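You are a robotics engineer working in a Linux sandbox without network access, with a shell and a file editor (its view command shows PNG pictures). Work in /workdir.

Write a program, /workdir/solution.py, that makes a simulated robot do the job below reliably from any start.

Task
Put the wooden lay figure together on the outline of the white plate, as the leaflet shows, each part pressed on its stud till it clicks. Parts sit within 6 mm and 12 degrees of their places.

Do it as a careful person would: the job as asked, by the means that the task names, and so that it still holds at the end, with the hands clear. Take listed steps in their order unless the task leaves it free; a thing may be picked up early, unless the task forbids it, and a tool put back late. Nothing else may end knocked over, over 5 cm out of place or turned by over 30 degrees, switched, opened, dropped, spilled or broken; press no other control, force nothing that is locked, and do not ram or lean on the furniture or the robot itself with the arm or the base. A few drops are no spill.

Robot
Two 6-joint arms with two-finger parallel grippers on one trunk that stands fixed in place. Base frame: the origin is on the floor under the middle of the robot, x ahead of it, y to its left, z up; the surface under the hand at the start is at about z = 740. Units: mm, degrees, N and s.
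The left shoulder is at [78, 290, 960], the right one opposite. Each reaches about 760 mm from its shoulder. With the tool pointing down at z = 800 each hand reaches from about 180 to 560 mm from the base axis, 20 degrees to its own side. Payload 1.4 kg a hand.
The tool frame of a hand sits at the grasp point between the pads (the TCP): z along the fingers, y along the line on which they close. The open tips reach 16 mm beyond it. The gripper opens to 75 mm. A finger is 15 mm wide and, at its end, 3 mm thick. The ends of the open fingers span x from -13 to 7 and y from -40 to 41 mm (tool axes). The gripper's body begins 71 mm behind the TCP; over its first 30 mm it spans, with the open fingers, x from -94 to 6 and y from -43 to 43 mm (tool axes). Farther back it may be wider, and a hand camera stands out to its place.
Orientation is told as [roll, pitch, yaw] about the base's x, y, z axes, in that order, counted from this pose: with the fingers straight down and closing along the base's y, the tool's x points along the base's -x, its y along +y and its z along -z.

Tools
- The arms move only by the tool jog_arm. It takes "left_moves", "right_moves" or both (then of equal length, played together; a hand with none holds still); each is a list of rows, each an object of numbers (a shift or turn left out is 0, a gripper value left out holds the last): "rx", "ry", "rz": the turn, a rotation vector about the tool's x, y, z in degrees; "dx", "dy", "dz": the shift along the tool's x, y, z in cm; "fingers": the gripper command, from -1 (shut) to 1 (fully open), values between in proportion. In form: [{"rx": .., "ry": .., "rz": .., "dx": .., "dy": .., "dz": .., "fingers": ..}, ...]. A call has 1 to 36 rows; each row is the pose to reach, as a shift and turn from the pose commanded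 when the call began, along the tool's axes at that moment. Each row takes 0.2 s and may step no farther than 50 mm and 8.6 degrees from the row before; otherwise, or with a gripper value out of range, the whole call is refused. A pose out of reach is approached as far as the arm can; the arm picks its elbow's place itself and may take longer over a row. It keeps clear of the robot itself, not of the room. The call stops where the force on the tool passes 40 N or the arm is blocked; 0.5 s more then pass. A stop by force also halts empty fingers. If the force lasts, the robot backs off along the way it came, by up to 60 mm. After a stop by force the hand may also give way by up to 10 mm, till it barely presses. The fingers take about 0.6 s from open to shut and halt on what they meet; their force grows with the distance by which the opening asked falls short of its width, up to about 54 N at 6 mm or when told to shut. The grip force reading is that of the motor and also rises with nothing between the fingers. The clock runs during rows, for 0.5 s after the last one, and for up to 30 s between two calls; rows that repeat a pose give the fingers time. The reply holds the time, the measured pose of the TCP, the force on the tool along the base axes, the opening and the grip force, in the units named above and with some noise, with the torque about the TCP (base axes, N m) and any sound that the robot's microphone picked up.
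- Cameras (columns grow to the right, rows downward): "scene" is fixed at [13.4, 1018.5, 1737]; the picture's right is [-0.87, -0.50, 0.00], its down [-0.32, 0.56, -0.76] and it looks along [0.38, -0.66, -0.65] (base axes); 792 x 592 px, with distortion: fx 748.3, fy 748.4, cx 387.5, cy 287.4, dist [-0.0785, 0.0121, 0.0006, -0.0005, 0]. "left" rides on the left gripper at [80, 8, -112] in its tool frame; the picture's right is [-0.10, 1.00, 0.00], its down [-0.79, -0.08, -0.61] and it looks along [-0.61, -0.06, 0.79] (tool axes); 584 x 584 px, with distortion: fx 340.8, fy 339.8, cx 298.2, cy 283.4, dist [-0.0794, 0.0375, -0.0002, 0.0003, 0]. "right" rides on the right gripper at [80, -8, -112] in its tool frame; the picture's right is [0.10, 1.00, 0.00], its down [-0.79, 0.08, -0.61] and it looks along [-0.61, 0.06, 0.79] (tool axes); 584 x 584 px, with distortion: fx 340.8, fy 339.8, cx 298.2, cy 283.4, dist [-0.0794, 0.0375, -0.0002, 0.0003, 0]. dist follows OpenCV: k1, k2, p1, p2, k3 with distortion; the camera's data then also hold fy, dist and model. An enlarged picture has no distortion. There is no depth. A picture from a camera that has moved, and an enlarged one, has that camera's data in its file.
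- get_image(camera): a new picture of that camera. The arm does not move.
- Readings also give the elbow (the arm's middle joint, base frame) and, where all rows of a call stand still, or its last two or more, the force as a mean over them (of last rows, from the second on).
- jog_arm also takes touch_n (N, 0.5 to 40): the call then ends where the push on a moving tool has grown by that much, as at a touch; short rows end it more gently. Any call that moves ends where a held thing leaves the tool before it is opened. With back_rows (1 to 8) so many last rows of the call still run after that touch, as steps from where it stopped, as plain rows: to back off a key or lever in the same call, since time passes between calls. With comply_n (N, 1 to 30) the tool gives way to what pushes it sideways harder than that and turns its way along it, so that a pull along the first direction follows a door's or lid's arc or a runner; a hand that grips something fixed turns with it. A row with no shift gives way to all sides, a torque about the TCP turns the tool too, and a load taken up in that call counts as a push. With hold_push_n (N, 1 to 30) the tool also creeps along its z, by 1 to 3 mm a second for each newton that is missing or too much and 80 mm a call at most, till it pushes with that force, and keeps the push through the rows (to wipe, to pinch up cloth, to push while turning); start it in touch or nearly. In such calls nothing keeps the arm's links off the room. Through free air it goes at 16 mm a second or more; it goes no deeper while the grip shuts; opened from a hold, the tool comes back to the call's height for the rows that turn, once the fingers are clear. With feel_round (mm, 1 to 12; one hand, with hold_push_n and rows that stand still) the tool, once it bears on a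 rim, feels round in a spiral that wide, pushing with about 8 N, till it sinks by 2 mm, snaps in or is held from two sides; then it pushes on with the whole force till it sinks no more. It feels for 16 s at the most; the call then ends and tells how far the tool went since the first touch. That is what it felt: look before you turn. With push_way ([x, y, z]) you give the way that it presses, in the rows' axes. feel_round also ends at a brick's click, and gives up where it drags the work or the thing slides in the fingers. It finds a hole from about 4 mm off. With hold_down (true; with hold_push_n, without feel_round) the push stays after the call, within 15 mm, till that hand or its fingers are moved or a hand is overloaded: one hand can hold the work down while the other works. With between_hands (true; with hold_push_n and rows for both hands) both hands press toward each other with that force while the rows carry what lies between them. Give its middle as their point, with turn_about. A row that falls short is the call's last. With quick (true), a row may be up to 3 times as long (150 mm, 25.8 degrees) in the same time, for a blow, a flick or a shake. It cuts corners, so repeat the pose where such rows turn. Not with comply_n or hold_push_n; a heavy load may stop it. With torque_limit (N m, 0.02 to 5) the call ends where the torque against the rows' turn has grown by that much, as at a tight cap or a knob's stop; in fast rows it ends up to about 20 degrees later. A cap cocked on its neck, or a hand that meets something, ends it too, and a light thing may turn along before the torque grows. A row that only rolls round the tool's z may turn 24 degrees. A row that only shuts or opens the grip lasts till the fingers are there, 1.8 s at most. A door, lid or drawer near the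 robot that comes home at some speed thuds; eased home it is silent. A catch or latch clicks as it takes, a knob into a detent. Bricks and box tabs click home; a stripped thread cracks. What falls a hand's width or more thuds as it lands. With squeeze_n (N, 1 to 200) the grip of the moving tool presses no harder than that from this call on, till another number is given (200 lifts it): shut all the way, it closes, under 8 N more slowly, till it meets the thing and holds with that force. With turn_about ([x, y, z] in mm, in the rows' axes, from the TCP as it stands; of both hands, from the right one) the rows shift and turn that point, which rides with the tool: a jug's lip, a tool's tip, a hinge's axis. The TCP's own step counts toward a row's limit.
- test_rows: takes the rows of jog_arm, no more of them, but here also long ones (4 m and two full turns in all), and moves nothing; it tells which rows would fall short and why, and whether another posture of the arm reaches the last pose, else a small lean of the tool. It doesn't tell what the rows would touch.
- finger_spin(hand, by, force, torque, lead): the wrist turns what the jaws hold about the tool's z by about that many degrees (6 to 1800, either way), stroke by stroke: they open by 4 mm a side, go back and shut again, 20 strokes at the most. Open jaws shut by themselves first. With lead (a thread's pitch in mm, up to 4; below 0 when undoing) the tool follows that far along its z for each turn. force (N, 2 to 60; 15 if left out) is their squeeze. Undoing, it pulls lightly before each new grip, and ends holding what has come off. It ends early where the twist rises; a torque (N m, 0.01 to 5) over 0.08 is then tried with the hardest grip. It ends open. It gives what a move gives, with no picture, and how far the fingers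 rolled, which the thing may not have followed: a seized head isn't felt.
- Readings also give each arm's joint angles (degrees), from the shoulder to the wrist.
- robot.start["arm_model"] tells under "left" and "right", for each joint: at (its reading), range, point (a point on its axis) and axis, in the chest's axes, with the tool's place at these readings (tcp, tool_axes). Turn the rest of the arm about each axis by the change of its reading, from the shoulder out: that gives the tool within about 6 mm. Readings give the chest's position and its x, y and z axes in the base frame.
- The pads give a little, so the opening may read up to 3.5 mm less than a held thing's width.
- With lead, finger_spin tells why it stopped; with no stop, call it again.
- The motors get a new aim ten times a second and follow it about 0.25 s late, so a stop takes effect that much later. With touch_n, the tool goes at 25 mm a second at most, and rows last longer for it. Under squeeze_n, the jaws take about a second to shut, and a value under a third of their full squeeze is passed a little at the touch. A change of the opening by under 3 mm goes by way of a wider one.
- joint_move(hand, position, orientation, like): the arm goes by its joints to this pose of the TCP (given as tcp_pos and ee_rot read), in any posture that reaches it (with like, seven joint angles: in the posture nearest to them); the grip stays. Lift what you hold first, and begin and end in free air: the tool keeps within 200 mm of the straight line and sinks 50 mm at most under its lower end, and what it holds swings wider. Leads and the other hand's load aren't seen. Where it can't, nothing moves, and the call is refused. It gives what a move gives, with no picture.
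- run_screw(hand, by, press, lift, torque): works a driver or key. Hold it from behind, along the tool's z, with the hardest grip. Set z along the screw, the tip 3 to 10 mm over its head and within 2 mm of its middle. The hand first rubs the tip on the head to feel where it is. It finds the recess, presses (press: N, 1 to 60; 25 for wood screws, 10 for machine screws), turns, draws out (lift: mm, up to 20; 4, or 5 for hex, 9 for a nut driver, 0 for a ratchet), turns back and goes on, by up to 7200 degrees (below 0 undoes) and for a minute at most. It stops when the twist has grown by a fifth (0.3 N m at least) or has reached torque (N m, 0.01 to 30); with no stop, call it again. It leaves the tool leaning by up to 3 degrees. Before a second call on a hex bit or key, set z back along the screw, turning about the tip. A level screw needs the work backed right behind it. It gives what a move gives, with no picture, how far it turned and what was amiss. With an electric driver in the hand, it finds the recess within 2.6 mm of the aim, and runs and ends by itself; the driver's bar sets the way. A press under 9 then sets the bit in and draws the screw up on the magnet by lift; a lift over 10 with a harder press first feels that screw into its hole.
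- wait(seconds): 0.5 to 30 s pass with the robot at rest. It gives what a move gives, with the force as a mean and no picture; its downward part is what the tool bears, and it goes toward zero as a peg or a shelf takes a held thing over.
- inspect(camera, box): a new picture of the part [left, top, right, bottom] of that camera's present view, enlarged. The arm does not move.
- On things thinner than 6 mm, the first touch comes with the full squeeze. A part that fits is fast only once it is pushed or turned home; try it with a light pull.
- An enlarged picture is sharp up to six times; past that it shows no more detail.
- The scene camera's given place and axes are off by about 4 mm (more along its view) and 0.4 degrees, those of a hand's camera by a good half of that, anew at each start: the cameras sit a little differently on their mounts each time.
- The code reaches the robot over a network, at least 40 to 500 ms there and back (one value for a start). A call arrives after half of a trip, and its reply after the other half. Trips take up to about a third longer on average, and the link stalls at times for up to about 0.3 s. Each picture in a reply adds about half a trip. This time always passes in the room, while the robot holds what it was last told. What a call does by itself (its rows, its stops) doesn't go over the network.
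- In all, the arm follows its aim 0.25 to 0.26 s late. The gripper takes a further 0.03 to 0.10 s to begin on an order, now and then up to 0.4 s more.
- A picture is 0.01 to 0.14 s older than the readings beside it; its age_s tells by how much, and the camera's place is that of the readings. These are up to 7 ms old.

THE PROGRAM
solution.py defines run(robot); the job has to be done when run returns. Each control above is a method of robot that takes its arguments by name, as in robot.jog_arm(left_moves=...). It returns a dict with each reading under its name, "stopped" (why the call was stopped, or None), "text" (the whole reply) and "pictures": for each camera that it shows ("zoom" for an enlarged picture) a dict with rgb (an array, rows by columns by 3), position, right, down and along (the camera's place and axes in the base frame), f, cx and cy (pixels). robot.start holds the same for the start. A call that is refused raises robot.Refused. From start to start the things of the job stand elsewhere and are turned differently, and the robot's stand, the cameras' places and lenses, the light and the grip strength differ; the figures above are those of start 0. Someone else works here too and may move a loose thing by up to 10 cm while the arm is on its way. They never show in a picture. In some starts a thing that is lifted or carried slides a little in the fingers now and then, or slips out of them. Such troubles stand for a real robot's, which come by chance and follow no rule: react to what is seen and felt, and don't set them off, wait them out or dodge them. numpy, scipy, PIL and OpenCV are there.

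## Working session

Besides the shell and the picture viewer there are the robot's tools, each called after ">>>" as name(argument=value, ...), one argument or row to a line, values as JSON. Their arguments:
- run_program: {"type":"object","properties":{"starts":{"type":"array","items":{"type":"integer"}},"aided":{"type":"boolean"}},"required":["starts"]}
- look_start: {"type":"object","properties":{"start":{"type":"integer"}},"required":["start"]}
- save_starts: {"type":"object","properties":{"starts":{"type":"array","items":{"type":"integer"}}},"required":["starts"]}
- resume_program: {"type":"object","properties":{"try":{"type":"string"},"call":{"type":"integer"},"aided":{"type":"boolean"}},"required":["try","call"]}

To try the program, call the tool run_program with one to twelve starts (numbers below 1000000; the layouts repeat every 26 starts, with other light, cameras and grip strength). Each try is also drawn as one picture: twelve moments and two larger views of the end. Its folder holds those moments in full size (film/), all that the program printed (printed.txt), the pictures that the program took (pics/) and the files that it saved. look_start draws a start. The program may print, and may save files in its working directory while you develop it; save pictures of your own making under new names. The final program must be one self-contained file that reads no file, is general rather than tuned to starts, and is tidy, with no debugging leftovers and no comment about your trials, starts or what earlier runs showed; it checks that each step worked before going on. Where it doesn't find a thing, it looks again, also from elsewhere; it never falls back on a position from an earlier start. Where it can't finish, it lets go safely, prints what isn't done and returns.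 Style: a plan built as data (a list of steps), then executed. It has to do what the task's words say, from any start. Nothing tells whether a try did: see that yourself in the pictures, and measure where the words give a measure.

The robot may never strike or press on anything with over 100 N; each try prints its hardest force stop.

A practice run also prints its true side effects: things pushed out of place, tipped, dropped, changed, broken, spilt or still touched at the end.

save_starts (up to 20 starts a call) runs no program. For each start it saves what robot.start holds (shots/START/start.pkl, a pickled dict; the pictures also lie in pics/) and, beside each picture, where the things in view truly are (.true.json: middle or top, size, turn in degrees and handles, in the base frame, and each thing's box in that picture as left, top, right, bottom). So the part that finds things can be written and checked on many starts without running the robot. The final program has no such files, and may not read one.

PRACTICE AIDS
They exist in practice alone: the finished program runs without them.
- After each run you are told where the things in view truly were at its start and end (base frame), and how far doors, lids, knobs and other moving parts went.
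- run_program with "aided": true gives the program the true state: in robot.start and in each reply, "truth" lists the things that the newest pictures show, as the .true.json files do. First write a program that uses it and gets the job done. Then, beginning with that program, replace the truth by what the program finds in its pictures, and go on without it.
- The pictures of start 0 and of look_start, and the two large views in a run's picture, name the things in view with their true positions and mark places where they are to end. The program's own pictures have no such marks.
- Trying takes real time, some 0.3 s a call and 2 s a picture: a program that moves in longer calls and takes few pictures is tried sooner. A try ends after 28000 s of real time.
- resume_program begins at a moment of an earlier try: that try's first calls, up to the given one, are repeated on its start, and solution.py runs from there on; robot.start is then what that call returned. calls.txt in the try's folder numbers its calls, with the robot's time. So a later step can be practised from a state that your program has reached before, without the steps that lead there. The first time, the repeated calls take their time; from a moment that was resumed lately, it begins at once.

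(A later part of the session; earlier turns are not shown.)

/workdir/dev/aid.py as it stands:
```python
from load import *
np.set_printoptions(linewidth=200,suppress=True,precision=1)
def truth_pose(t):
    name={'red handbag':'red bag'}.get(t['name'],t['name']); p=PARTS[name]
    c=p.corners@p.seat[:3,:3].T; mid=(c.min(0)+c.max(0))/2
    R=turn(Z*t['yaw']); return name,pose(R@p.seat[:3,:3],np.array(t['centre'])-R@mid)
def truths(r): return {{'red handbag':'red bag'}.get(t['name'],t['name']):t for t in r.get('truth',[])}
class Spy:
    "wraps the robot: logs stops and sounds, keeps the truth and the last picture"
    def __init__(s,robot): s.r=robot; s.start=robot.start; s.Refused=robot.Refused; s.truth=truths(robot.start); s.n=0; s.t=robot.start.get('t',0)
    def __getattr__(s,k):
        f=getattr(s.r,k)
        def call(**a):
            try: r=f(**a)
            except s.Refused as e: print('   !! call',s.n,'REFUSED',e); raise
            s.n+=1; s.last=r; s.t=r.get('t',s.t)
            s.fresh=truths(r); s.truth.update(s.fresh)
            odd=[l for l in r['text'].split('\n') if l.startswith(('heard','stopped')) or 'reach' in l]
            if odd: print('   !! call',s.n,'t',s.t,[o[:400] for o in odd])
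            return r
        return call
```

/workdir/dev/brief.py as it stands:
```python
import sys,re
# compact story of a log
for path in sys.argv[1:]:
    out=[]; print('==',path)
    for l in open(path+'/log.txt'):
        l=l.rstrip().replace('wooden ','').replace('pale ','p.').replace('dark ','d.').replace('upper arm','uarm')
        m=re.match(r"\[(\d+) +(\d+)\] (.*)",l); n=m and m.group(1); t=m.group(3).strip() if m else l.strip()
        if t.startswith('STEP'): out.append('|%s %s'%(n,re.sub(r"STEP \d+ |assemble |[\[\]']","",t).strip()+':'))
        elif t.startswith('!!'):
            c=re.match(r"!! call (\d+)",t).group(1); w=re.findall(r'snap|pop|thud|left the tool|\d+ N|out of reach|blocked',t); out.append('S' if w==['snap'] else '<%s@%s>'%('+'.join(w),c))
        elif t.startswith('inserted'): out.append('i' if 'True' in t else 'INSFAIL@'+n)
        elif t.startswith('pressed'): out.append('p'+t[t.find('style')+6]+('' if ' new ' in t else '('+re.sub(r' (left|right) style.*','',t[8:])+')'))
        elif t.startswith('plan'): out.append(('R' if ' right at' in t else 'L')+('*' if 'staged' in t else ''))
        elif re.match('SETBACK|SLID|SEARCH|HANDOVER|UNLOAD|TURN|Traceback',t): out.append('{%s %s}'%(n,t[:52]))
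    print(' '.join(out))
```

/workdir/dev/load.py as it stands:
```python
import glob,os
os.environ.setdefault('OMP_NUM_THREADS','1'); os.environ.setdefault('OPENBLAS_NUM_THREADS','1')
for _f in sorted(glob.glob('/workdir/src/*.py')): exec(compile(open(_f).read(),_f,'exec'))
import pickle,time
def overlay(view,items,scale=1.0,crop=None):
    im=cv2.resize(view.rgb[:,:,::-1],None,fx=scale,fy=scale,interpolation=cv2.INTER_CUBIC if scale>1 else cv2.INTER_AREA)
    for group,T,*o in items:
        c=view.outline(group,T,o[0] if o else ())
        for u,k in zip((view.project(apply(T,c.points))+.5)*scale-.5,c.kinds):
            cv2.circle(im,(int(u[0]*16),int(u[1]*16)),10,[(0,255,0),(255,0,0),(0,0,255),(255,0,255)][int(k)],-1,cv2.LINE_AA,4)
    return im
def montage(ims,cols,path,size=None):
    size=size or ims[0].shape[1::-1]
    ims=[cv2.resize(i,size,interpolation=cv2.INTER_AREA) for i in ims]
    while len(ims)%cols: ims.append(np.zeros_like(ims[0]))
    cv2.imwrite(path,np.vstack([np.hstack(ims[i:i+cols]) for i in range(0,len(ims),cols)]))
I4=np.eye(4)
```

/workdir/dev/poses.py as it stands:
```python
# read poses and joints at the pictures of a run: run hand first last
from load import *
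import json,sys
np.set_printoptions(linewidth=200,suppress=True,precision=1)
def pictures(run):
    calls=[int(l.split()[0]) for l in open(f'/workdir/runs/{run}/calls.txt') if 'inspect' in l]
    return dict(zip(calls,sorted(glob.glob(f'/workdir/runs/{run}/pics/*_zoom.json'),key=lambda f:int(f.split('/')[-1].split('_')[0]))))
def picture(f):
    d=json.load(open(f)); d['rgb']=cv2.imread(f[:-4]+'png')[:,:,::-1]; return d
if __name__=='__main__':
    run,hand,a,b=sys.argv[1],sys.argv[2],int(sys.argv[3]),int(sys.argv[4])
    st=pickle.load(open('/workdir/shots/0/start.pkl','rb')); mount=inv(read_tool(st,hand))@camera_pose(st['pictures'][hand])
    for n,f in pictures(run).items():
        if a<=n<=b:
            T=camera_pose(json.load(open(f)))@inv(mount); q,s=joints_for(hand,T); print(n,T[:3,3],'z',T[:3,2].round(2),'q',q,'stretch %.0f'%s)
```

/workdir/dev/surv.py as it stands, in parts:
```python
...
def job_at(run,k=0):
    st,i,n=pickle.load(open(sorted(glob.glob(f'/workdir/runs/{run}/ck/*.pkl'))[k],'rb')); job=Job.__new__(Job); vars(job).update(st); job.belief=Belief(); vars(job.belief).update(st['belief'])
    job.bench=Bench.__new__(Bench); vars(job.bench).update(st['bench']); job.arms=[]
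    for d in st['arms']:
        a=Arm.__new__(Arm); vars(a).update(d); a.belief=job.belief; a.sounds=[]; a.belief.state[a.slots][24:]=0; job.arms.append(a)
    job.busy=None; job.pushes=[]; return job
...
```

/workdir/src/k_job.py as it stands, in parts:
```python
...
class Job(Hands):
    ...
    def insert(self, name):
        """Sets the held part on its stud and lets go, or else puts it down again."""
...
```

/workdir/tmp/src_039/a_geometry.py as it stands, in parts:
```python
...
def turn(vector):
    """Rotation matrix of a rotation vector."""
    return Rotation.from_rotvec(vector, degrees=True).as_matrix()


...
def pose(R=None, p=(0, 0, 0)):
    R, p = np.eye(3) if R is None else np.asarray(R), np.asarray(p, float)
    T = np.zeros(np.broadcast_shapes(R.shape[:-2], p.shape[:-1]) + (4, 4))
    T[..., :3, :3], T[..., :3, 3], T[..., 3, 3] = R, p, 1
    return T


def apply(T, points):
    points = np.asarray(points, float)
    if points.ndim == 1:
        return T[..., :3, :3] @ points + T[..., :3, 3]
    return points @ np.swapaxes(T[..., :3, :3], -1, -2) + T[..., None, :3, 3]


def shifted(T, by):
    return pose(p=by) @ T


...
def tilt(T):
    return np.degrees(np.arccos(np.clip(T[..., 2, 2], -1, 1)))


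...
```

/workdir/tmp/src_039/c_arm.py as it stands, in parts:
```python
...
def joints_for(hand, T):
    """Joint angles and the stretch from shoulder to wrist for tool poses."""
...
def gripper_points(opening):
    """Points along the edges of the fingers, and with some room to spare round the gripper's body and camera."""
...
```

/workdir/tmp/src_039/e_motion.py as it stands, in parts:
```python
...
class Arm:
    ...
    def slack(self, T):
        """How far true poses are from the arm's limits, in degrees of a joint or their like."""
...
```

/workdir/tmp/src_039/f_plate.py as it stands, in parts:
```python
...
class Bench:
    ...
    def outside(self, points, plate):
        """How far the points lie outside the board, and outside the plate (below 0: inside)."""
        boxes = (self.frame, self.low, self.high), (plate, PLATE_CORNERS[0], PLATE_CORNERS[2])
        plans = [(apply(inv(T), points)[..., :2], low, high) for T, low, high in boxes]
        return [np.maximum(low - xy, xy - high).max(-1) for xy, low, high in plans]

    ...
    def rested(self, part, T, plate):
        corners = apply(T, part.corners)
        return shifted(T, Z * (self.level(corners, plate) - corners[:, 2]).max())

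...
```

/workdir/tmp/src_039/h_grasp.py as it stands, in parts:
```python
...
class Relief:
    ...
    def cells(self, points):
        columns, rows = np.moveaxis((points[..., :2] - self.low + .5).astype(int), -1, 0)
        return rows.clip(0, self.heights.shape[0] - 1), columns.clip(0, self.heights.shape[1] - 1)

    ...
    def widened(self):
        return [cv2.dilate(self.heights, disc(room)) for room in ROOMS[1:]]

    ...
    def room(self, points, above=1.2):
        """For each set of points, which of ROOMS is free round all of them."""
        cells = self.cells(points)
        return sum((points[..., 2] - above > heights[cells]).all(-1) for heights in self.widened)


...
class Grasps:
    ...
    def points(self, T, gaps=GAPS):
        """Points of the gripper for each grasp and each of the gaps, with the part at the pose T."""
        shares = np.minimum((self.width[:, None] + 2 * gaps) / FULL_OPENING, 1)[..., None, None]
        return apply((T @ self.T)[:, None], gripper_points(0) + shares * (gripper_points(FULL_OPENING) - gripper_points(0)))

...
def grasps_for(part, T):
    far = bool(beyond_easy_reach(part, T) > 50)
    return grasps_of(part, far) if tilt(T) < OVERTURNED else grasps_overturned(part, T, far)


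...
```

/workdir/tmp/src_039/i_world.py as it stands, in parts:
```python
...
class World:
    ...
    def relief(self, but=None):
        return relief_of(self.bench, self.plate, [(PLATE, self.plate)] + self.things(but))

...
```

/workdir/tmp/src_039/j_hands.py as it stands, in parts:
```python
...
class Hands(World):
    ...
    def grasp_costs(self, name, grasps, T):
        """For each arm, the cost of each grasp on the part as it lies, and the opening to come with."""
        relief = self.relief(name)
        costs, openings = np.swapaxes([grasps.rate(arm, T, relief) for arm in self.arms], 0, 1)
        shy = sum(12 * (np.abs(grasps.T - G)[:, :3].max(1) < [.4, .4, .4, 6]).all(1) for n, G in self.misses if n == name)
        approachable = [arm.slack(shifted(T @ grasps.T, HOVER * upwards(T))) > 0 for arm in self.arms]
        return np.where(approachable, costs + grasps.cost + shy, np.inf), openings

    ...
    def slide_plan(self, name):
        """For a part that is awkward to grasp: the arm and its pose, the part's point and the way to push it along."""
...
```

```bash
cd /workdir; cat > tmp/t1.py <<'E'
import sys; sys.path.insert(0,'/workdir/dev')
from surv import *
job=job_at('040_start75',2); name='wooden pelvis'; part=PARTS[name]; arm=job.arms[1]
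T=job.loose[name]; print(arm.belief.state[30:48])
g=grasps_for(part,T); relief=job.relief(name); sl=arm.slack(T@g.T); ap=arm.slack(shifted(T@g.T,HOVER*Z))
pts=g.points(T); rooms=relief.room(pts)
print(len(sl))
for k in np.argsort(-sl)[:25]:
    P=pts[k,0]; need=relief.widened[0][relief.cells(P)]+1.2-P[:,2]; j=need.argmax(); W=T@g.T[k]
    print('  w %.0f slack %.1f %.1f lean %.0f yaw %.0f tip'%(g.width[k],sl[k],ap[k],np.degrees(np.arccos(-W[2,2])),np.degrees(np.arctan2(W[1,2],W[0,2]))),apply(g.T[k],16*Z),'rooms',rooms[k],g.room[k],'need %.1f at'%need[j],apply(inv(W),P[j]),joints_for('right',W))
for lean in (45,50,53,56,60,65,70):
  for spin in (0,90,180):
    best=0
    for x in range(680,800,2):
        R=turn(-5*Z)@turn(-lean*Y)@turn(spin*Z)@DOWN; W=pose(R,np.array([x,-356,750])-R@(16*Z))
        if arm.slack(W)>2.5: best=x; low=apply(W,gripper_points(10))[:,2].min()
    print(lean,spin,best,low.round(),end=' | ')
  print()
E
python tmp/t1.py 2>&1 | cut -c1-220 | head -70; python dev/brief.py runs/033_start23 | cut -c1-700
```

```text
[ 0.3  0.3  0.  -2.8  1.4 -1.7  0.   0.   0.1  0.6  0.5 -0.   0.1 -0.8 -0.2 -9.5  2.9  2.1]
417
  w 6 slack 1.9 1.8 lean 53 yaw 5 tip [-25.2  -1.7  15.6] rooms [0 0 0] [1 0 0] need 0.5 at [ 108.  -30. -118.] (array([-6.6, 72.4, 53.4,  1.8, 81.1, -6.7]), np.float64(485.6335619921085))
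  w 6 slack -3.2 -3.4 lean 53 yaw 15 tip [-25.   -0.9  15.6] rooms [0 0 0] [1 2 1] need 0.5 at [ 108.  -30. -118.] (array([ -8.5,  74.6,  48.4,   6.4,  71.8, -14.3]), np.float64(492.8593985156382))
  w 6 slack -3.2 -3.3 lean 53 yaw 15 tip [-25.   -0.9  14.2] rooms [0 0 0] [1 1 0] need 1.9 at [ 108.  -30. -118.] (array([ -8.5,  74.8,  48.4,   6.3,  71.8, -14.3]), np.float64(492.8959439738023))
  w 6 slack -5.0 -5.6 lean 50 yaw 5 tip [-25.2  -1.7  15.4] rooms [5 5 5] [1 0 0] need -7.4 at [  94.  -30. -100.] (array([-6.5, 74.8, 46.3,  9.5, 81.6, -7.1]), np.float64(495.5280146492898))
  w 6 slack -9.8 -10.5 lean 50 yaw 15 tip [-25.   -0.9  15.4] rooms [5 5 5] [1 2 1] need -7.4 at [  94.  -30. -100.] (array([ -8.2,  77.5,  40.4,  14.5,  72.7, -15.1]), np.float64(502.4014586018549))
  w 6 slack -9.8 -10.4 lean 50 yaw 15 tip [-25.   -0.9  14. ] rooms [5 5 5] [1 1 0] need -6.0 at [  94.  -30. -100.] (array([ -8.2,  77.6,  40.4,  14.4,  72.7, -15.1]), np.float64(502.4129780703298))
  w 6 slack -11.8 -12.1 lean 53 yaw 25 tip [-24.9  -0.   15.6] rooms [0 0 0] [1 3 3] need 0.6 at [ 108.  -30. -118.] (array([-10.3,  79.5,  37.6,  15.5,  62.9, -22.7]), np.float64(505.12517871435864))
  w 6 slack -11.8 -12.1 lean 53 yaw 25 tip [-24.9  -0.   14.2] rooms [0 0 0] [1 3 3] need 2.0 at [ 108.  -30. -118.] (array([-10.3,  79.6,  37.6,  15.4,  62.9, -22.7]), np.float64(505.1521196261292))
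  w 16 slack -11.9 -11.9 lean 53 yaw 25 tip [-24.9  -0.    7.6] rooms [0 0 0] [1 2 2] need 8.6 at [ 108.  -30. -118.] (array([-10.3,  80.5,  37.4,  14.7,  62.9, -22.7]), np.float64(505.3313551329221))
  w 6 slack -18.0 -18.8 lean 50 yaw 25 tip [-24.9  -0.   15.4] rooms [5 5 5] [1 3 3] need -7.3 at [  94.  -30. -100.] (array([ -9.8,  85. ,  24.3,  26.3,  64.4, -23.7]), np.float64(514.0750849879518))
  w 6 slack -18.0 -18.8 lean 50 yaw 25 tip [-24.9  -0.   15.4] rooms [5 5 5] [1 3 3] need -7.3 at [  94.  -30. -100.] (array([ -9.8,  85. ,  24.3,  26.3,  64.4, -23.7]), np.float64(514.0750849879518))
  w 6 slack -18.0 -18.7 lean 50 yaw 25 tip [-24.9  -0.   14. ] rooms [5 5 5] [1 2 2] need -5.9 at [  94.  -30. -100.] (array([ -9.8,  85.2,  24.3,  26.1,  64.4, -23.7]), np.float64(514.0783087393686))
  w 6 slack -18.0 -18.7 lean 50 yaw 25 tip [-24.9  -0.   14. ] rooms [5 5 5] [1 2 2] need -5.9 at [  94.  -30. -100.] (array([ -9.8,  85.2,  24.3,  26.1,  64.4, -23.7]), np.float64(514.0783087393686))
  w 16 slack -18.1 -18.5 lean 50 yaw 25 tip [-24.9  -0.    7.4] rooms [0 0 0] [1 1 1] need 0.7 at [  94.  -30. -100.] (array([ -9.8,  86. ,  24.1,  25.4,  64.4, -23.7]), np.float64(514.1448580219948))
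  w 16 slack -18.1 -18.5 lean 50 yaw 25 tip [-24.9  -0.    7.4] rooms [0 0 0] [1 1 1] need 0.7 at [  94.  -30. -100.] (array([ -9.8,  86. ,  24.1,  25.4,  64.4, -23.7]), np.float64(514.1448580219948))
  w 56 slack -18.7 -18.5 lean 53 yaw -3 tip [10.5 -2.4  9. ] rooms [0 0 0] [0 0 3] need 7.1 at [ 108.  -30. -118.] (array([-3.3, 89. , 20.7, 17.3, 90.1,  0.2]), np.float64(515.2953690545842))
  w 6 slack -19.0 -20.1 lean 46 yaw 15 tip [-25.5  -0.8  15.1] rooms [5 5 5] [1 1 0] need -8.7 at [ 6.5 -8.3 16. ] (array([ -7.9,  86.2,  20. ,  30.1,  74.1, -15.9]), np.float64(515.4904577482555))
  w 56 slack -20.5 -20.3 lean 53 yaw 7 tip [10.8 -1.6  9. ] rooms [0 0 0] [2 3 4] need 7.1 at [ 108.  -30. -118.] (array([-5.2, 92.4, 13.8, 21.5, 80.6, -7.1]), np.float64(517.7169072090751))
  w 6 slack -23.9 -24.5 lean 53 yaw 35 tip [-25.    0.9  15.6] rooms [0 0 0] [1 2 1] need 0.6 at [ 108.  -10. -118.] (array([-11.8,  90.6,  13.8,  33.2,  54.7, -32.1]), np.float64(522.4778984189358))
  w 6 slack -23.9 -24.4 lean 53 yaw 35 tip [-25.    0.9  14.2] rooms [0 0 0] [1 1 0] need 2.0 at [ 108.  -10. -118.] (array([-11.8,  90.7,  13.8,  33. ,  54.7, -32.1]), np.float64(522.4918724450915))
  w 54 slack -24.3 -24.4 lean 53 yaw 15 tip [11.  -0.9 12. ] rooms [0 0 0] [2 3 4] need 18.6 at [  94.  -30. -100.] (array([ -6.7,  91.9,  13.8,  23.4,  73.2, -13.1]), np.float64(523.1496190914048))
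  w 54 slack -24.4 -24.3 lean 53 yaw 15 tip [11.  -0.9  8.5] rooms [0 0 0] [2 3 4] need 22.1 at [  94.  -30. -100.] (array([ -6.7,  92.2,  13.8,  23. ,  73.2, -13.1]), np.float64(523.2692903808843))
  w 56 slack -25.7 -25.9 lean 50 yaw -3 tip [10.5 -2.4  8.8] rooms [3 3 3] [0 0 3] need -0.8 at [  94.  -30. -100.] (array([-3.3, 91.4, 13.8, 24.9, 90.1,  0.2]), np.float64(525.1931447103874))
  w 56 slack -25.7 -25.7 lean 53 yaw 17 tip [11.  -0.7  9. ] rooms [0 0 0] [2 3 5] need 17.8 at [  94.  -10. -100.] (array([ -7. ,  92.1,  13.8,  23.6,  71.4, -14.6]), np.float64(525.1318088475064))
  w 16 slack -26.5 -27.4 lean 46 yaw 25 tip [-25.4  -0.    7.1] rooms [3 2 1] [1 2 2] need -0.7 at [  6.5 -13.3  16. ] (array([ -9.3,  89.9,  13.8,  35.7,  66.4, -24.9]), np.float64(526.2275434980156))
45 0 712 745.0 | 45 90 740 744.0 | 45 180 0 744.0 | 
50 0 730 745.0 | 50 90 754 744.0 | 50 180 0 744.0 | 
53 0 740 744.0 | 53 90 762 744.0 | 53 180 0 744.0 | 
56 0 748 735.0 | 56 90 768 744.0 | 56 180 0 744.0 | 
60 0 760 723.0 | 60 90 774 743.0 | 60 180 0 743.0 | 
65 0 772 709.0 | 65 90 782 739.0 | 65 180 0 739.0 | 
70 0 782 694.0 | 70 90 786 731.0 | 70 180 0 731.0 | 
== runs/033_start23
|0 look: |15 cam: |154 withdraw:
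```

```bash
cd /workdir; grep -n "study\|SEARCH\|plan .* hand\|plan dark foot" runs/040_start79/log.txt | head -40 | cut -c1-200; tail -22 runs/040_start79/log.txt | cut -c1-200 | head -8; cat > tmp/t2.py <<'E'
import sys; sys.path.insert(0,'/workdir/dev')
from surv import *
for k in (0,1,-1):
    job=job_at('040_start79',k)
    print({n:(apply(T,PARTS[n].middle).round().tolist(),int(tilt(T))) for n,T in job.loose.items() if 'hand' in n or 'bag' in n or 'foot' in n})
E
python tmp/t2.py
```

```text
14:[36   40]    study [ 597. -544.  755.] [('red bag', 0.75, 0.84, 1)]
15:[38   42]    study [ 399. -543.  755.] [('wooden waist', 0.8, 0.88, 0)]
16:[40   44]    study [ 320. -539.  755.] [('dark upper arm', 0.75, 0.81, 1)]
17:[42   45]    study [ 559. -470.  755.] [('dark shin', 0.74, 0.83, 0), ('dark upper arm', 0.51, 0.67, 3)]
18:[44   47]    study [ 356. -435.  755.] [('dark forearm', 0.81, 0.88, 0), ('dark foot', 0.59, 0.68, 0)]
19:[45   53]    study [ 448. -429.  755.] [('wooden pelvis', 0.67, 0.82, 0)]
20:[47   58]    study [ 255. -399.  755.] [('dark hand', 0.53, 0.72, 170)]
21:[48   60]    study [ 347. -282.  755.] [('dark thigh', 0.81, 0.86, 0)]
22:[49   61]    study [ 349. -162.  755.] [('dark foot', 0.91, 0.92, 0), ('dark hand', 0.59, 0.76, 0)]
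23:[50   64]    study [ 245. -114.  755.] [('pale shin', 0.72, 0.77, 154)]
24:[53   68]    study [340.  29. 755.] [('pale hand', 0.87, 0.91, 0), ('pale foot', 0.52, 0.65, 0)]
25:[55   71]    study [257.  98. 755.] [('pale foot', 0.83, 0.82, 91)]
26:[56   72]    study [379. 171. 755.] [('pale forearm', 0.87, 0.91, 0)]
27:[58   74]    study [579. 255. 755.] [('wooden chest', 0.73, 0.85, 0)]
28:[60   83]    study [459. 259. 755.] [('pale upper arm', 0.85, 0.91, 0)]
29:[62   87]    study [359. 265. 755.] [('wooden head', 0.89, 0.93, 0)]
30:[64   93]    study [276. 267. 755.] [('wooden neck', 0.8, 0.84, 23), ('pale foot', 0.5, 0.64, 22)]
31:[66  103]    study [446. 366. 755.] [('pale thigh', 0.85, 0.91, 0)]
43:[80  131]  plan dark foot right at [ 366. -159.  748.] tilt 1 tip [26.6 -0.   3. ] lean -0 w 17.9 open 33.9 cost 0.1 slack 42 staged
45:[82  134]  SEARCH dark foot [ 350. -160.  756.]
47:[86  139]    study [ 389. -128.  755.] [('dark foot', 0.84, 0.86, 0), ('dark hand', 0.54, 0.7, 0)]
49:[86  140]  plan dark foot right at [ 405. -126.  750.] tilt 1 tip [26.6 -0.   3. ] lean -0 w 17.9 open 33.9 cost 0.1 slack 40 staged
58:[100  162]  plan pale hand right at [361.  31. 751.] tilt 0 tip [23.1 -0.   3. ] lean -0 w 16.0 open 32.0 cost 0.0 slack 21 staged
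357:[416  616]  SEARCH pale thigh [ 442. -166.  749.]
359:[420  620]    study [404. -58. 755.] [('pale thigh', 0.63, 0.79, 0)]
424:[475  694]  SEARCH dark shin [ 510. -257.  767.]
426:[479  700]    study [ 515. -261.  755.] [('dark shin', 0.75, 0.78, 0)]
478:[546  810]  plan dark foot right at [ 338. -624.  741.] tilt 1 tip [22.4  0.   3. ] lean -0 w 17.9 open 33.9 cost 0.1 slack 36 direct
[858 1359]      EYE [ 0.5 -0.1  9.6] turn [0.4 0.2 0.1] F [-1.5  0.8 -0.5] (np.True_, True)
[860 1364]    load True 0.76/216 [-0.5  0.2  0.  -0.4 -0.1  0.5]
[860 1364]    sight l True 0.68/594 [ 0.  -0.   0.   0.1  0.2 -0.3]
[860 1364]      EYE [-0.2  1.   2. ] turn [-0.   0.4  0.1] F [ 0.7 -1.9  2.1] (np.True_, True)
[861 1366]    grip 25.6 -> 25.4 [-1.6  1.8  0.8] aim [-0.   0.2 -0.   3.3  2.7 -2.5]
[863 1367]    sight l True 0.71/673 [-0.   0.1 -0.  -0.1 -0.1 -0.5]
[863 1367]    placed pale forearm True 0.75/309 [0.2 0.7 0.2] off [0.4 0.7]
[863 1367]  inserted pale forearm True open 1 of 15
{'red bag': ([596.0, -542.0, 755.0], 1), 'dark hand': ([262.0, -401.0, 742.0], 170), 'dark foot': ([350.0, -160.0, 756.0], 0), 'pale hand': ([340.0, 31.0, 759.0], 0), 'pale foot': ([263.0, 104.0, 749.0], 91)}
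{'red bag': ([596.0, -542.0, 755.0], 1), 'dark hand': ([262.0, -401.0, 742.0], 170), 'pale foot': ([263.0, 104.0, 749.0], 91), 'dark foot': ([350.0, -613.0, 749.0], 0), 'pale hand': ([299.0, -678.0, 751.0], 0)}
{'red bag': ([596.0, -542.0, 755.0], 1), 'dark hand': ([262.0, -401.0, 742.0], 170), 'pale hand': ([299.0, -678.0, 751.0], 0)}
```

View /workdir/runs/040_start79/film.png

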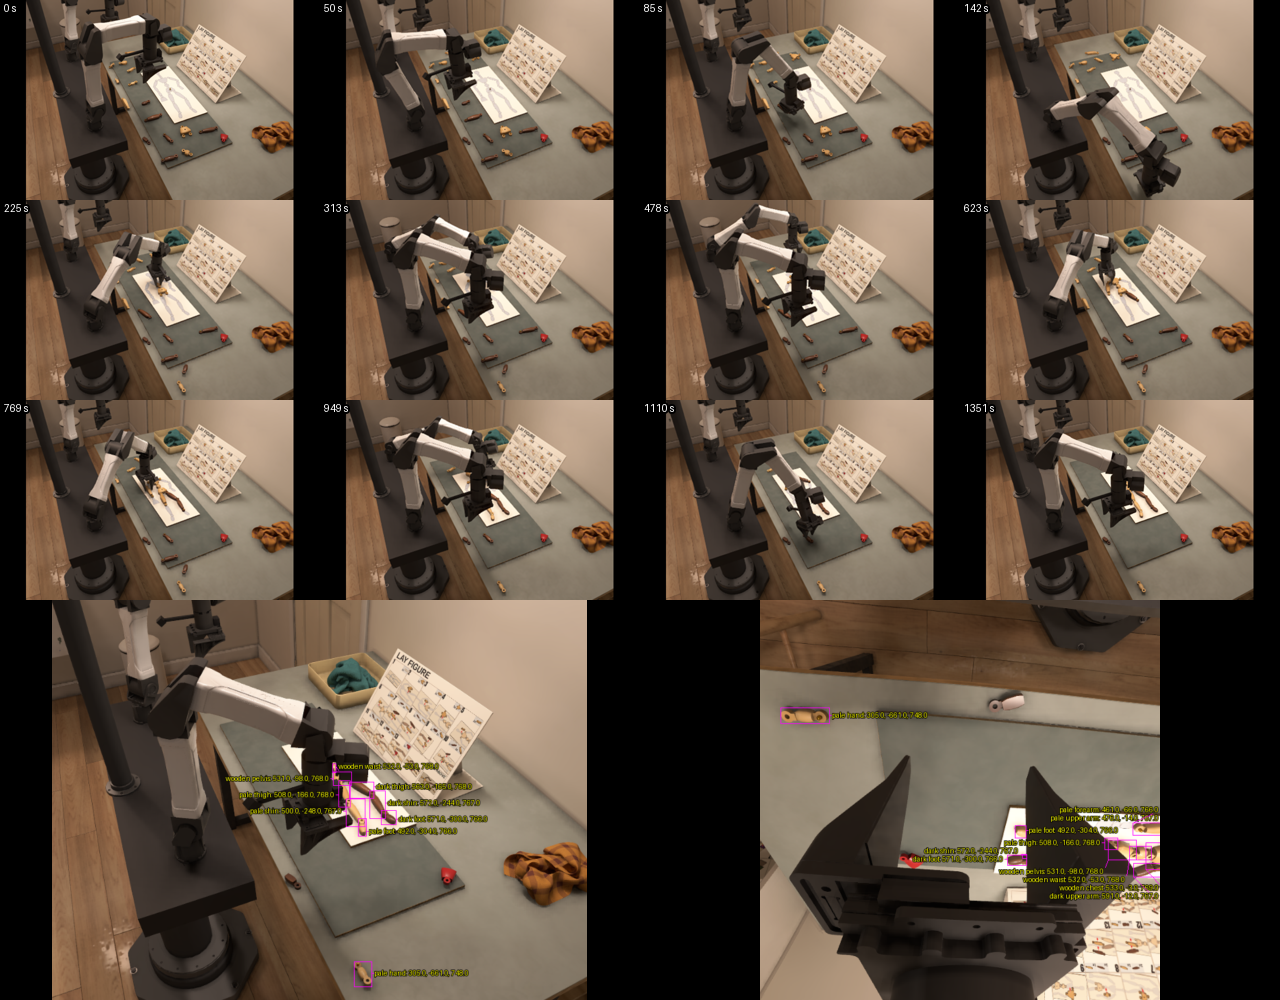

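```bash
cd /workdir; cat > tmp/t2.py <<'E'
import sys; sys.path.insert(0,'/workdir/dev')
from surv import *
job=job_at('040_start79',-1); name='dark hand'; part=PARTS[name]; T0=job.loose[name]; arm=job.arms[1]
print('lowest',apply(T0,part.corners)[:,2].min(),'outside',job.bench.outside(apply(T0,part.corners),job.plate)[0].min())
for T in (T0,job.bench.rested(part,T0,job.plate)):
    job.loose[name]=T; g=grasps_for(part,T); c,_=job.grasp_costs(name,g,T); print(apply(T,part.middle),len(g.T),c.min(),(arm.slack(T@g.T)>2.5).sum(), job.slide_plan(name) is not None)
E
python tmp/t2.py; sed -n '/STEP 20 /,$p' runs/040_start87/log.txt | cut -c1-200 | head -60
```

```text
lowest 733.326425141001 outside 6.48847699877507
[ 261.5 -400.7  741.8] 281 inf 124 False
[ 261.5 -400.7  748.5] 281 1.0 124 False
[847 1494] STEP 20 assemble ['red bag']
[847 1496]    spot cost 5.6 [ 518. -280.  749.]
[847 1496]  plan red bag right at [ 421. -397.  747.] tilt 0 tip [-2.1  0.   9.4] lean -0 w 16.0 open 32.0 cost 2.0 slack 50 staged
[850 1501]    refit red bag 0.78/295 [-1.   1.4  0.1 -5.1  0.2  1.3]
[853 1504]    grip 0.0 -> 14.8 [ 0.1 -1.2  1.6] aim [-0.2  0.3  0.1 -3.9  0.6 -1.4]
[855 1506]    load True 0.64/103 [ 0.1 -0.  -0.2  1.1  0.1 -0.3]
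[855 1506]    seating [ inf  0.   2.  21.3]
[855 1507]    spot cost 4.0 [ 396. -491.  740.]
   !! call 856 t 1403.7 ['heard: thud']
[856 1510]  SEARCH red bag [ 396. -494.  749.]
   !! call 857 t 1404.6 ['stopped in row 1 (right hand): the held thing left the tool; the commanded pose is now the measured one']
[859 1513]    sight r True 0.94/282 [-0.  -0.   0.  -0.1  0.4  0. ]
[861 1515]    study [ 358. -535.  755.] []
[863 1517]    sight r True 0.86/511 [ 0.1  0.2 -0.  -0.4  0.3 -0.2]
[865 1519]    study [ 364. -537.  755.] []
[868 1524]    sight l True 0.83/5292 [-0.2  0.  -0.2  0.1 -1.3  0. ]
[871 1527]    sight l True 0.79/3334 [ 0.   0.   0.1 -0.1  0.1 -0.3]
[874 1530]    sight l True 0.85/656 [ 0.1 -0.1 -0.1  1.   0.3  0.4]
[878 1535]    sight r True 0.83/5198 [-0.1  0.  -0.   0.5 -0.8 -0.3]
[881 1539]    sight r True 0.81/4686 [ 0.   0.  -0.2  0.1  0.3 -0.8]
[884 1542]    sight r True 0.91/746 [ 0.  -0.  -0.1  0.6  0.1  0. ]
[887 1545]    sight r True 0.95/298 [ 0.  -0.1 -0.1  0.4  0.1  0.1]
[889 1548]    study [ 360. -535.  755.] []
[891 1550]    sight r True 0.87/552 [ 0.1  0.1 -0.1 -0.1  0.1  0. ]
[893 1553]    study [ 366. -537.  755.] []
[896 1557]    sight l True 0.82/5276 [-0.2  0.  -0.1  0.1 -0.5 -0.3]
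[899 1560]    sight l True 0.80/3348 [-0.   0.   0.1 -0.3  0.1 -0.2]
[902 1562]    sight l True 0.85/657 [ 0.  -0.  -0.   0.3  0.1  0.2]
[906 1567]    sight r True 0.83/5201 [-0.1  0.   0.2 -0.4 -1.   0.2]
[910 1572]    study [734. 498. 755.] []
[913 1575]    sight r True 0.80/4843 [ 0.   0.1 -0.1  0.1  0.2 -0.4]
[916 1578]    sight r True 0.92/738 [ 0.  -0.  -0.1  0.6  0.1 -0. ]
[920 1583]    sight l True 0.82/5274 [-0.1 -0.  -0.1  0.1 -0.6  0. ]
[923 1586]    sight l True 0.79/3326 [-0.   0.   0.1 -0.4 -0.1 -0.2]
[926 1589]    sight l True 0.85/662 [ 0.  -0.   0.   0.1  0.1  0.1]
[930 1593]    sight r True 0.82/5201 [-0.1  0.1  0.1 -0.1 -0.8  0.3]
[933 1597]    sight r True 0.80/4673 [ 0.   0.  -0.1  0.3  0.3 -0.3]
[936 1599]    sight r True 0.91/753 [-0.  -0.  -0.1  0.6 -0.  -0.1]
[939 1603]    study [ 364. -537.  755.] []
[941 1606]    study [ 810. -452.  755.] []
[943 1607]    study [ 805. -413.  755.] []
[946 1612]    study [797. 150. 755.] []
[948 1613]    study [804. 171. 755.] []
[950 1615]    study [795. 187. 755.] []
[952 1616]    study [810. 204. 755.] []
[954 1617]    study [800. 223. 755.] []
[956 1619]    study [790. 238. 755.] []
[958 1620]    study [800. 250. 755.] []
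[960 1622]    study [801. 265. 755.] []
[962 1623]    study [797. 285. 755.] []
[962 1623] SETBACK the red bag is not to be found
[962 1623]  SEARCH red bag [462.  50. 758.]
[964 1625]    sight l True 0.84/5116 [-0.1  0.1 -0.  -0.2 -0.6  0.1]
[967 1628]    sight l True 0.81/5276 [-0.1  0.  -0.  -0.  -0.  -0.1]
[970 1631]    sight l True 0.83/5298 [ 0.   0.   0.  -0.2  0.1  0.3]
[973 1635]    sight l True 0.80/3430 [-0.   0.   0.2 -0.5 -0.2 -0. ]
[976 1637]    sight l True 0.86/680 [ 0.  -0.1 -0.1  0.7  0.1  0.2]
[980 1642]    sight r True 0.83/5203 [-0.1  0.1  0.1  0.  -0.6  0.2]
[983 1646]    sight r True 0.80/4756 [ 0.   0.  -0.1  0.2  0.2 -0.2]
[986 1649]    study [ 364. -537.  755.] []
```

View /workdir/runs/040_start87/film.png

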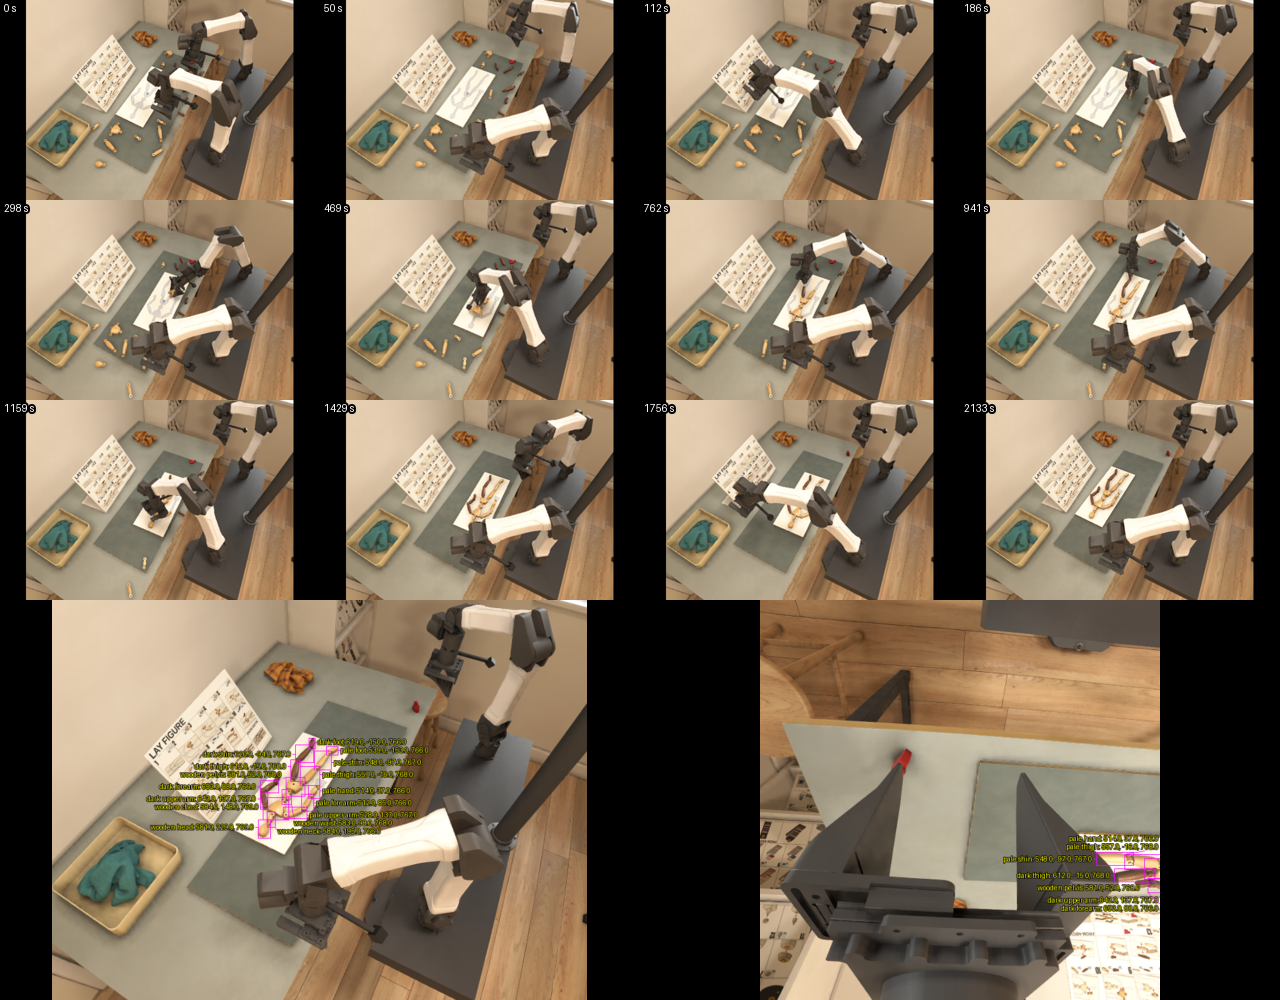

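```bash
cd /workdir; ls runs/040_start87/pics | grep -E "^(86[0-9]|889|893)" | head; cat dev/poses.py | head -30; ls runs/040_start77/pics | wc -l; sed -n '/STEP 12 /,/inserted dark foot/p' runs/040_start77/log.txt | grep -v "sight\|EYE\|load" | cut -c1-220 | head -50
```

```text
862_zoom.json
862_zoom.png
864_zoom.json
864_zoom.png
866_zoom.json
866_zoom.png
868_zoom.json
868_zoom.png
893_zoom.json
893_zoom.png
# read poses and joints at the pictures of a run: run hand first last
from load import *
import json,sys
np.set_printoptions(linewidth=200,suppress=True,precision=1)
def pictures(run):
    calls=[int(l.split()[0]) for l in open(f'/workdir/runs/{run}/calls.txt') if 'inspect' in l]
    return dict(zip(calls,sorted(glob.glob(f'/workdir/runs/{run}/pics/*_zoom.json'),key=lambda f:int(f.split('/')[-1].split('_')[0]))))
def picture(f):
    d=json.load(open(f)); d['rgb']=cv2.imread(f[:-4]+'png')[:,:,::-1]; return d
if __name__=='__main__':
    run,hand,a,b=sys.argv[1],sys.argv[2],int(sys.argv[3]),int(sys.argv[4])
    st=pickle.load(open('/workdir/shots/0/start.pkl','rb')); mount=inv(read_tool(st,hand))@camera_pose(st['pictures'][hand])
    for n,f in pictures(run).items():
        if a<=n<=b:
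            T=camera_pose(json.load(open(f)))@inv(mount); q,s=joints_for(hand,T); print(n,T[:3,3],'z',T[:3,2].round(2),'q',q,'stretch %.0f'%s)
2118
[476  742] STEP 12 assemble ['dark foot']
[476  743]  plan dark foot right at [319. -86. 741.] tilt 0 tip [-0.5  0.1 10.3] lean 10 w 16.0 open 32.0 cost 2.9 slack 28 direct
[478  745]    refit dark foot 0.82/230 [ 0.   0.6 -0.8  0.  -1.1  0.1]
[481  749]    grip 0.0 -> 15.0 [ 0.6 -0.4  5.1] aim [-0.1 -0.1 -0.3 -0.1 -0.  -2.3]
   !! call 484 t 756.8 ['stopped in row 1 (right hand): the held thing left the tool; the commanded pose is now the measured one']
[485  755]    grip 32.0 -> 32.0 [ 0.4  0.6 -0.2] aim [-0.1 -0.1 -0.  -0.   0.   0.1]
[486  756] SETBACK the dark foot doesn't show in the hand
[486  757]  plan dark foot right at [319. -87. 741.] tilt 0 tip [-4.4  1.2 11.1] lean -20 w 16.0 open 32.0 cost 3.2 slack 20 direct
[488  760]    refit dark foot 0.17/225 None
[488  760]  SEARCH dark foot [325. -73. 749.]
[492  768]    study [ 320. -126.  755.] [('dark hand', 0.57, 0.64, 177)]
[496  775]    study [ 322. -125.  755.] []
[520  809]    study [ 322. -128.  755.] [('dark hand', 0.62, 0.66, 177)]
[524  816]    study [ 322. -126.  755.] []
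[566  874]    study [ 410. -594.  755.] [('dark hand', 0.87, 0.9, 0), ('dark foot', 0.63, 0.76, 1)]
[568  876]    study [ 352. -509.  755.] [('dark forearm', 0.81, 0.84, 1), ('dark foot', 0.62, 0.7, 0)]
[570  879]    study [ 684. -493.  755.] [('red bag', 0.71, 0.83, 20)]
[572  882]    study [ 477. -416.  755.] [('pale forearm', 0.82, 0.9, 0)]
[574  885]    study [ 366. -410.  755.] [('pale hand', 0.86, 0.92, 0), ('pale foot', 0.61, 0.7, 0)]
[575  888]    study [ 319. -153.  755.] []
[576  893]    study [ 319. -131.  755.] []
[579  898]    study [423. 178. 755.] [('dark upper arm', 0.8, 0.88, 0)]
[580  899]    study [385. 199. 755.] [('pale upper arm', 0.9, 0.92, 0)]
[581  900]    study [369. 309. 755.] [('pale foot', 0.91, 0.92, 0)]
[584  909]    study [ 782. -354.  755.] []
[586  916]    study [ 774. -339.  755.] []
[588  922]    study [ 780. -292.  755.] []
[590  929]    study [ 794. -270.  755.] []
[592  937]    study [ 779. -258.  755.] []
[594  948]    study [ 792. -229.  755.] []
[596  959]    study [ 780. -213.  755.] []
[598  970]    study [ 792. -204.  755.] []
[600  975]    study [ 777. -196.  755.] []
[602  981]    study [ 791. -181.  755.] []
[604  988]    study [ 771. -181.  755.] []
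[606  993]    study [ 787. -166.  755.] []
[608  999]    study [ 788. -142.  755.] []
[610 1004]    study [790. -99. 755.] []
[612 1008]    study [752. -79. 755.] []
[615 1017]    study [764. -57. 755.] []
[617 1023]    study [758.  12. 755.] []
[619 1026]    study [771.  32. 755.] []
[621 1031]    study [772.  48. 755.] []
[623 1035]    study [783. 258. 755.] []
[623 1035] SETBACK the dark foot is not to be found
[623 1035]  SEARCH dark foot [ 459. -107.  758.]
[631 1047]    study [ 320. -128.  755.] [('dark hand', 0.62, 0.63, 179)]
[636 1056]    study [ 320. -125.  755.] []
[660 1090]    study [ 319. -129.  755.] [('dark hand', 0.71, 0.68, 178)]
[663 1097]    study [734. 413. 755.] []
```

```bash
cd /workdir; cat > tmp/t3.py <<'E'
import sys; sys.path.insert(0,'/workdir/dev')
from surv import *
ims=[]
for run,ns in (('040_start87',(861,865,939)),('040_start77',(483,488,492,496,520,660))):
    P=pictures(run)
    for n in ns:
        if n in P: i=cv2.resize(cv2.imread(P[n][:-4]+'png'),(440,440)); cv2.putText(i,run[-2:]+' %d'%n,(5,20),0,.6,(0,255,0),2); ims.append(i)
while len(ims)%3: ims.append(ims[0]*0)
cv2.imwrite('tmp/a.jpg',np.vstack([np.hstack(ims[i:i+3]) for i in range(0,len(ims),3)]))
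E
python tmp/t3.py; sed -n '/STEP 12 /,/inserted dark foot/p' runs/040_start77/log.txt | cut -c1-220 | sed -n '1,12p'; sed -n '/\[663 /,/inserted dark foot/p' runs/040_start77/log.txt | grep -v "sight\|EYE" | cut -c1-220 | head -30; grep "pressed dark foot" runs/040_start77/log.txt | head -2
```

```text
[476  742] STEP 12 assemble ['dark foot']
[476  743]  plan dark foot right at [319. -86. 741.] tilt 0 tip [-0.5  0.1 10.3] lean 10 w 16.0 open 32.0 cost 2.9 slack 28 direct
[478  745]    refit dark foot 0.82/230 [ 0.   0.6 -0.8  0.  -1.1  0.1]
[481  749]    grip 0.0 -> 15.0 [ 0.6 -0.4  5.1] aim [-0.1 -0.1 -0.3 -0.1 -0.  -2.3]
[483  753]    load False 0.48/90 [-0. -0. -0.  0. -0.  0.]
   !! call 484 t 756.8 ['stopped in row 1 (right hand): the held thing left the tool; the commanded pose is now the measured one']
[485  755]    grip 32.0 -> 32.0 [ 0.4  0.6 -0.2] aim [-0.1 -0.1 -0.  -0.   0.   0.1]
[486  756] SETBACK the dark foot doesn't show in the hand
[486  757]  plan dark foot right at [319. -87. 741.] tilt 0 tip [-4.4  1.2 11.1] lean -20 w 16.0 open 32.0 cost 3.2 slack 20 direct
[488  760]    refit dark foot 0.17/225 None
[488  760]  SEARCH dark foot [325. -73. 749.]
[490  763]    sight r True 0.85/3995 [-0.1 -0.1  0.3 -0.7 -1.  -0.2]
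[663 1097]    study [734. 413. 755.] []
[667 1107]    study [ 322. -122.  755.] [('dark hand', 0.56, 0.6, 178)]
[680 1125]    study [734. 261. 755.] []
[686 1138]    study [ 317. -150.  755.] [('dark hand', 0.63, 0.63, 177)]
[689 1145]    study [735. 243. 755.] []
[715 1177]    study [ 409. -594.  755.] [('dark hand', 0.84, 0.89, 0), ('dark foot', 0.63, 0.75, 0)]
[716 1178]    study [ 352. -510.  755.] [('dark forearm', 0.84, 0.85, 0), ('dark foot', 0.63, 0.69, 0)]
[718 1182]    study [ 684. -493.  755.] [('red bag', 0.7, 0.83, 20)]
[720 1184]    study [ 475. -419.  755.] [('pale forearm', 0.84, 0.9, 0)]
[722 1187]    study [ 366. -411.  755.] [('pale hand', 0.87, 0.92, 0), ('pale foot', 0.6, 0.69, 0)]
[723 1190]    study [ 320. -128.  755.] [('dark hand', 0.5, 0.6, 175)]
[726 1194]    study [423. 177. 755.] [('dark upper arm', 0.8, 0.88, 0)]
[727 1195]    study [384. 204. 755.] [('pale upper arm', 0.93, 0.95, 0)]
[729 1198]    study [369. 309. 755.] [('pale foot', 0.94, 0.95, 0)]
[729 1198]  plan dark foot right at [ 411. -612.  739.] tilt 1 tip [22.4  0.   3. ] lean -0 w 17.9 open 33.9 cost 0.1 slack 19 direct
[732 1202]    refit dark foot 0.54/245 [ 0.5  2.   2.1 -3.6  0.  -1.2]
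[736 1206]    grip 0.0 -> 14.4 [-0.9  1.1  2.3] aim [ 0.   0.3  0.2 -0.5 -0.4 -2.6]
[738 1209]    load True 0.64/171 [ 6.3 -0.4  2.5 -0.1  0.2  2.1]
[738 1209]  insert dark foot right slack 21
[738 1209]    seating [ 1.   0.   2.  24.9]
[740 1215]    load True 0.60/168 [-1.4 -0.7 -1.7 -0.5 -0.2  1.7]
[740 1215]    placed dark shin True 0.75/191 [ 0.  0. -0.] off [0.2 0.6]
[740 1215]    seating [ 1.   0.   3.  24.9]
[742 1218]    load True 0.66/169 [ 0.8  0.6  0.8 -0.3  0.2  0.2]
[745 1224]    load True 0.73/173 [-2.2 -0.4 -0.2  0.1 -0.6 -0.1]
[747 1228]    load True 0.65/171 [ 0.3  0.2 -0.4 -0.1  0.1  0. ]
[749 1231]    load True 0.70/172 [ 0.6  0.2  0.2 -0.1  0.1  0.1]
[751 1236]    load True 0.65/178 [ 0.3 -0.1  0.1 -0.   0.1  0.1]
[753 1239]    load True 0.68/179 [-0.2  0.2  0.   0.  -0.1 -0.1]
[755 1242]    load True 0.68/179 [ 0.3  0.1 -0.2 -0.2  0.   0.4]
[771 1266]  pressed dark foot right style 1 new limit 16 heard - open 1 steps ['0.6 7.0/4.9/5.4', '2.0/0.5/8.3', '2.0/0.7/10.5', '2.0/0.5/13.9', '2.0/0.1/16.4', '3.0/0.5/18.3'] down True
[782 1284]  pressed dark foot right style 1 new limit 16 heard - open 1 steps ['0.9 6.9/4.8/5.2', '2.0/0.4/9.8', '2.0/0.4/9.7', '2.0/0.6/12.3', '2.0/0.2/15.7', '3.0/0.5/18.1'] down True
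```

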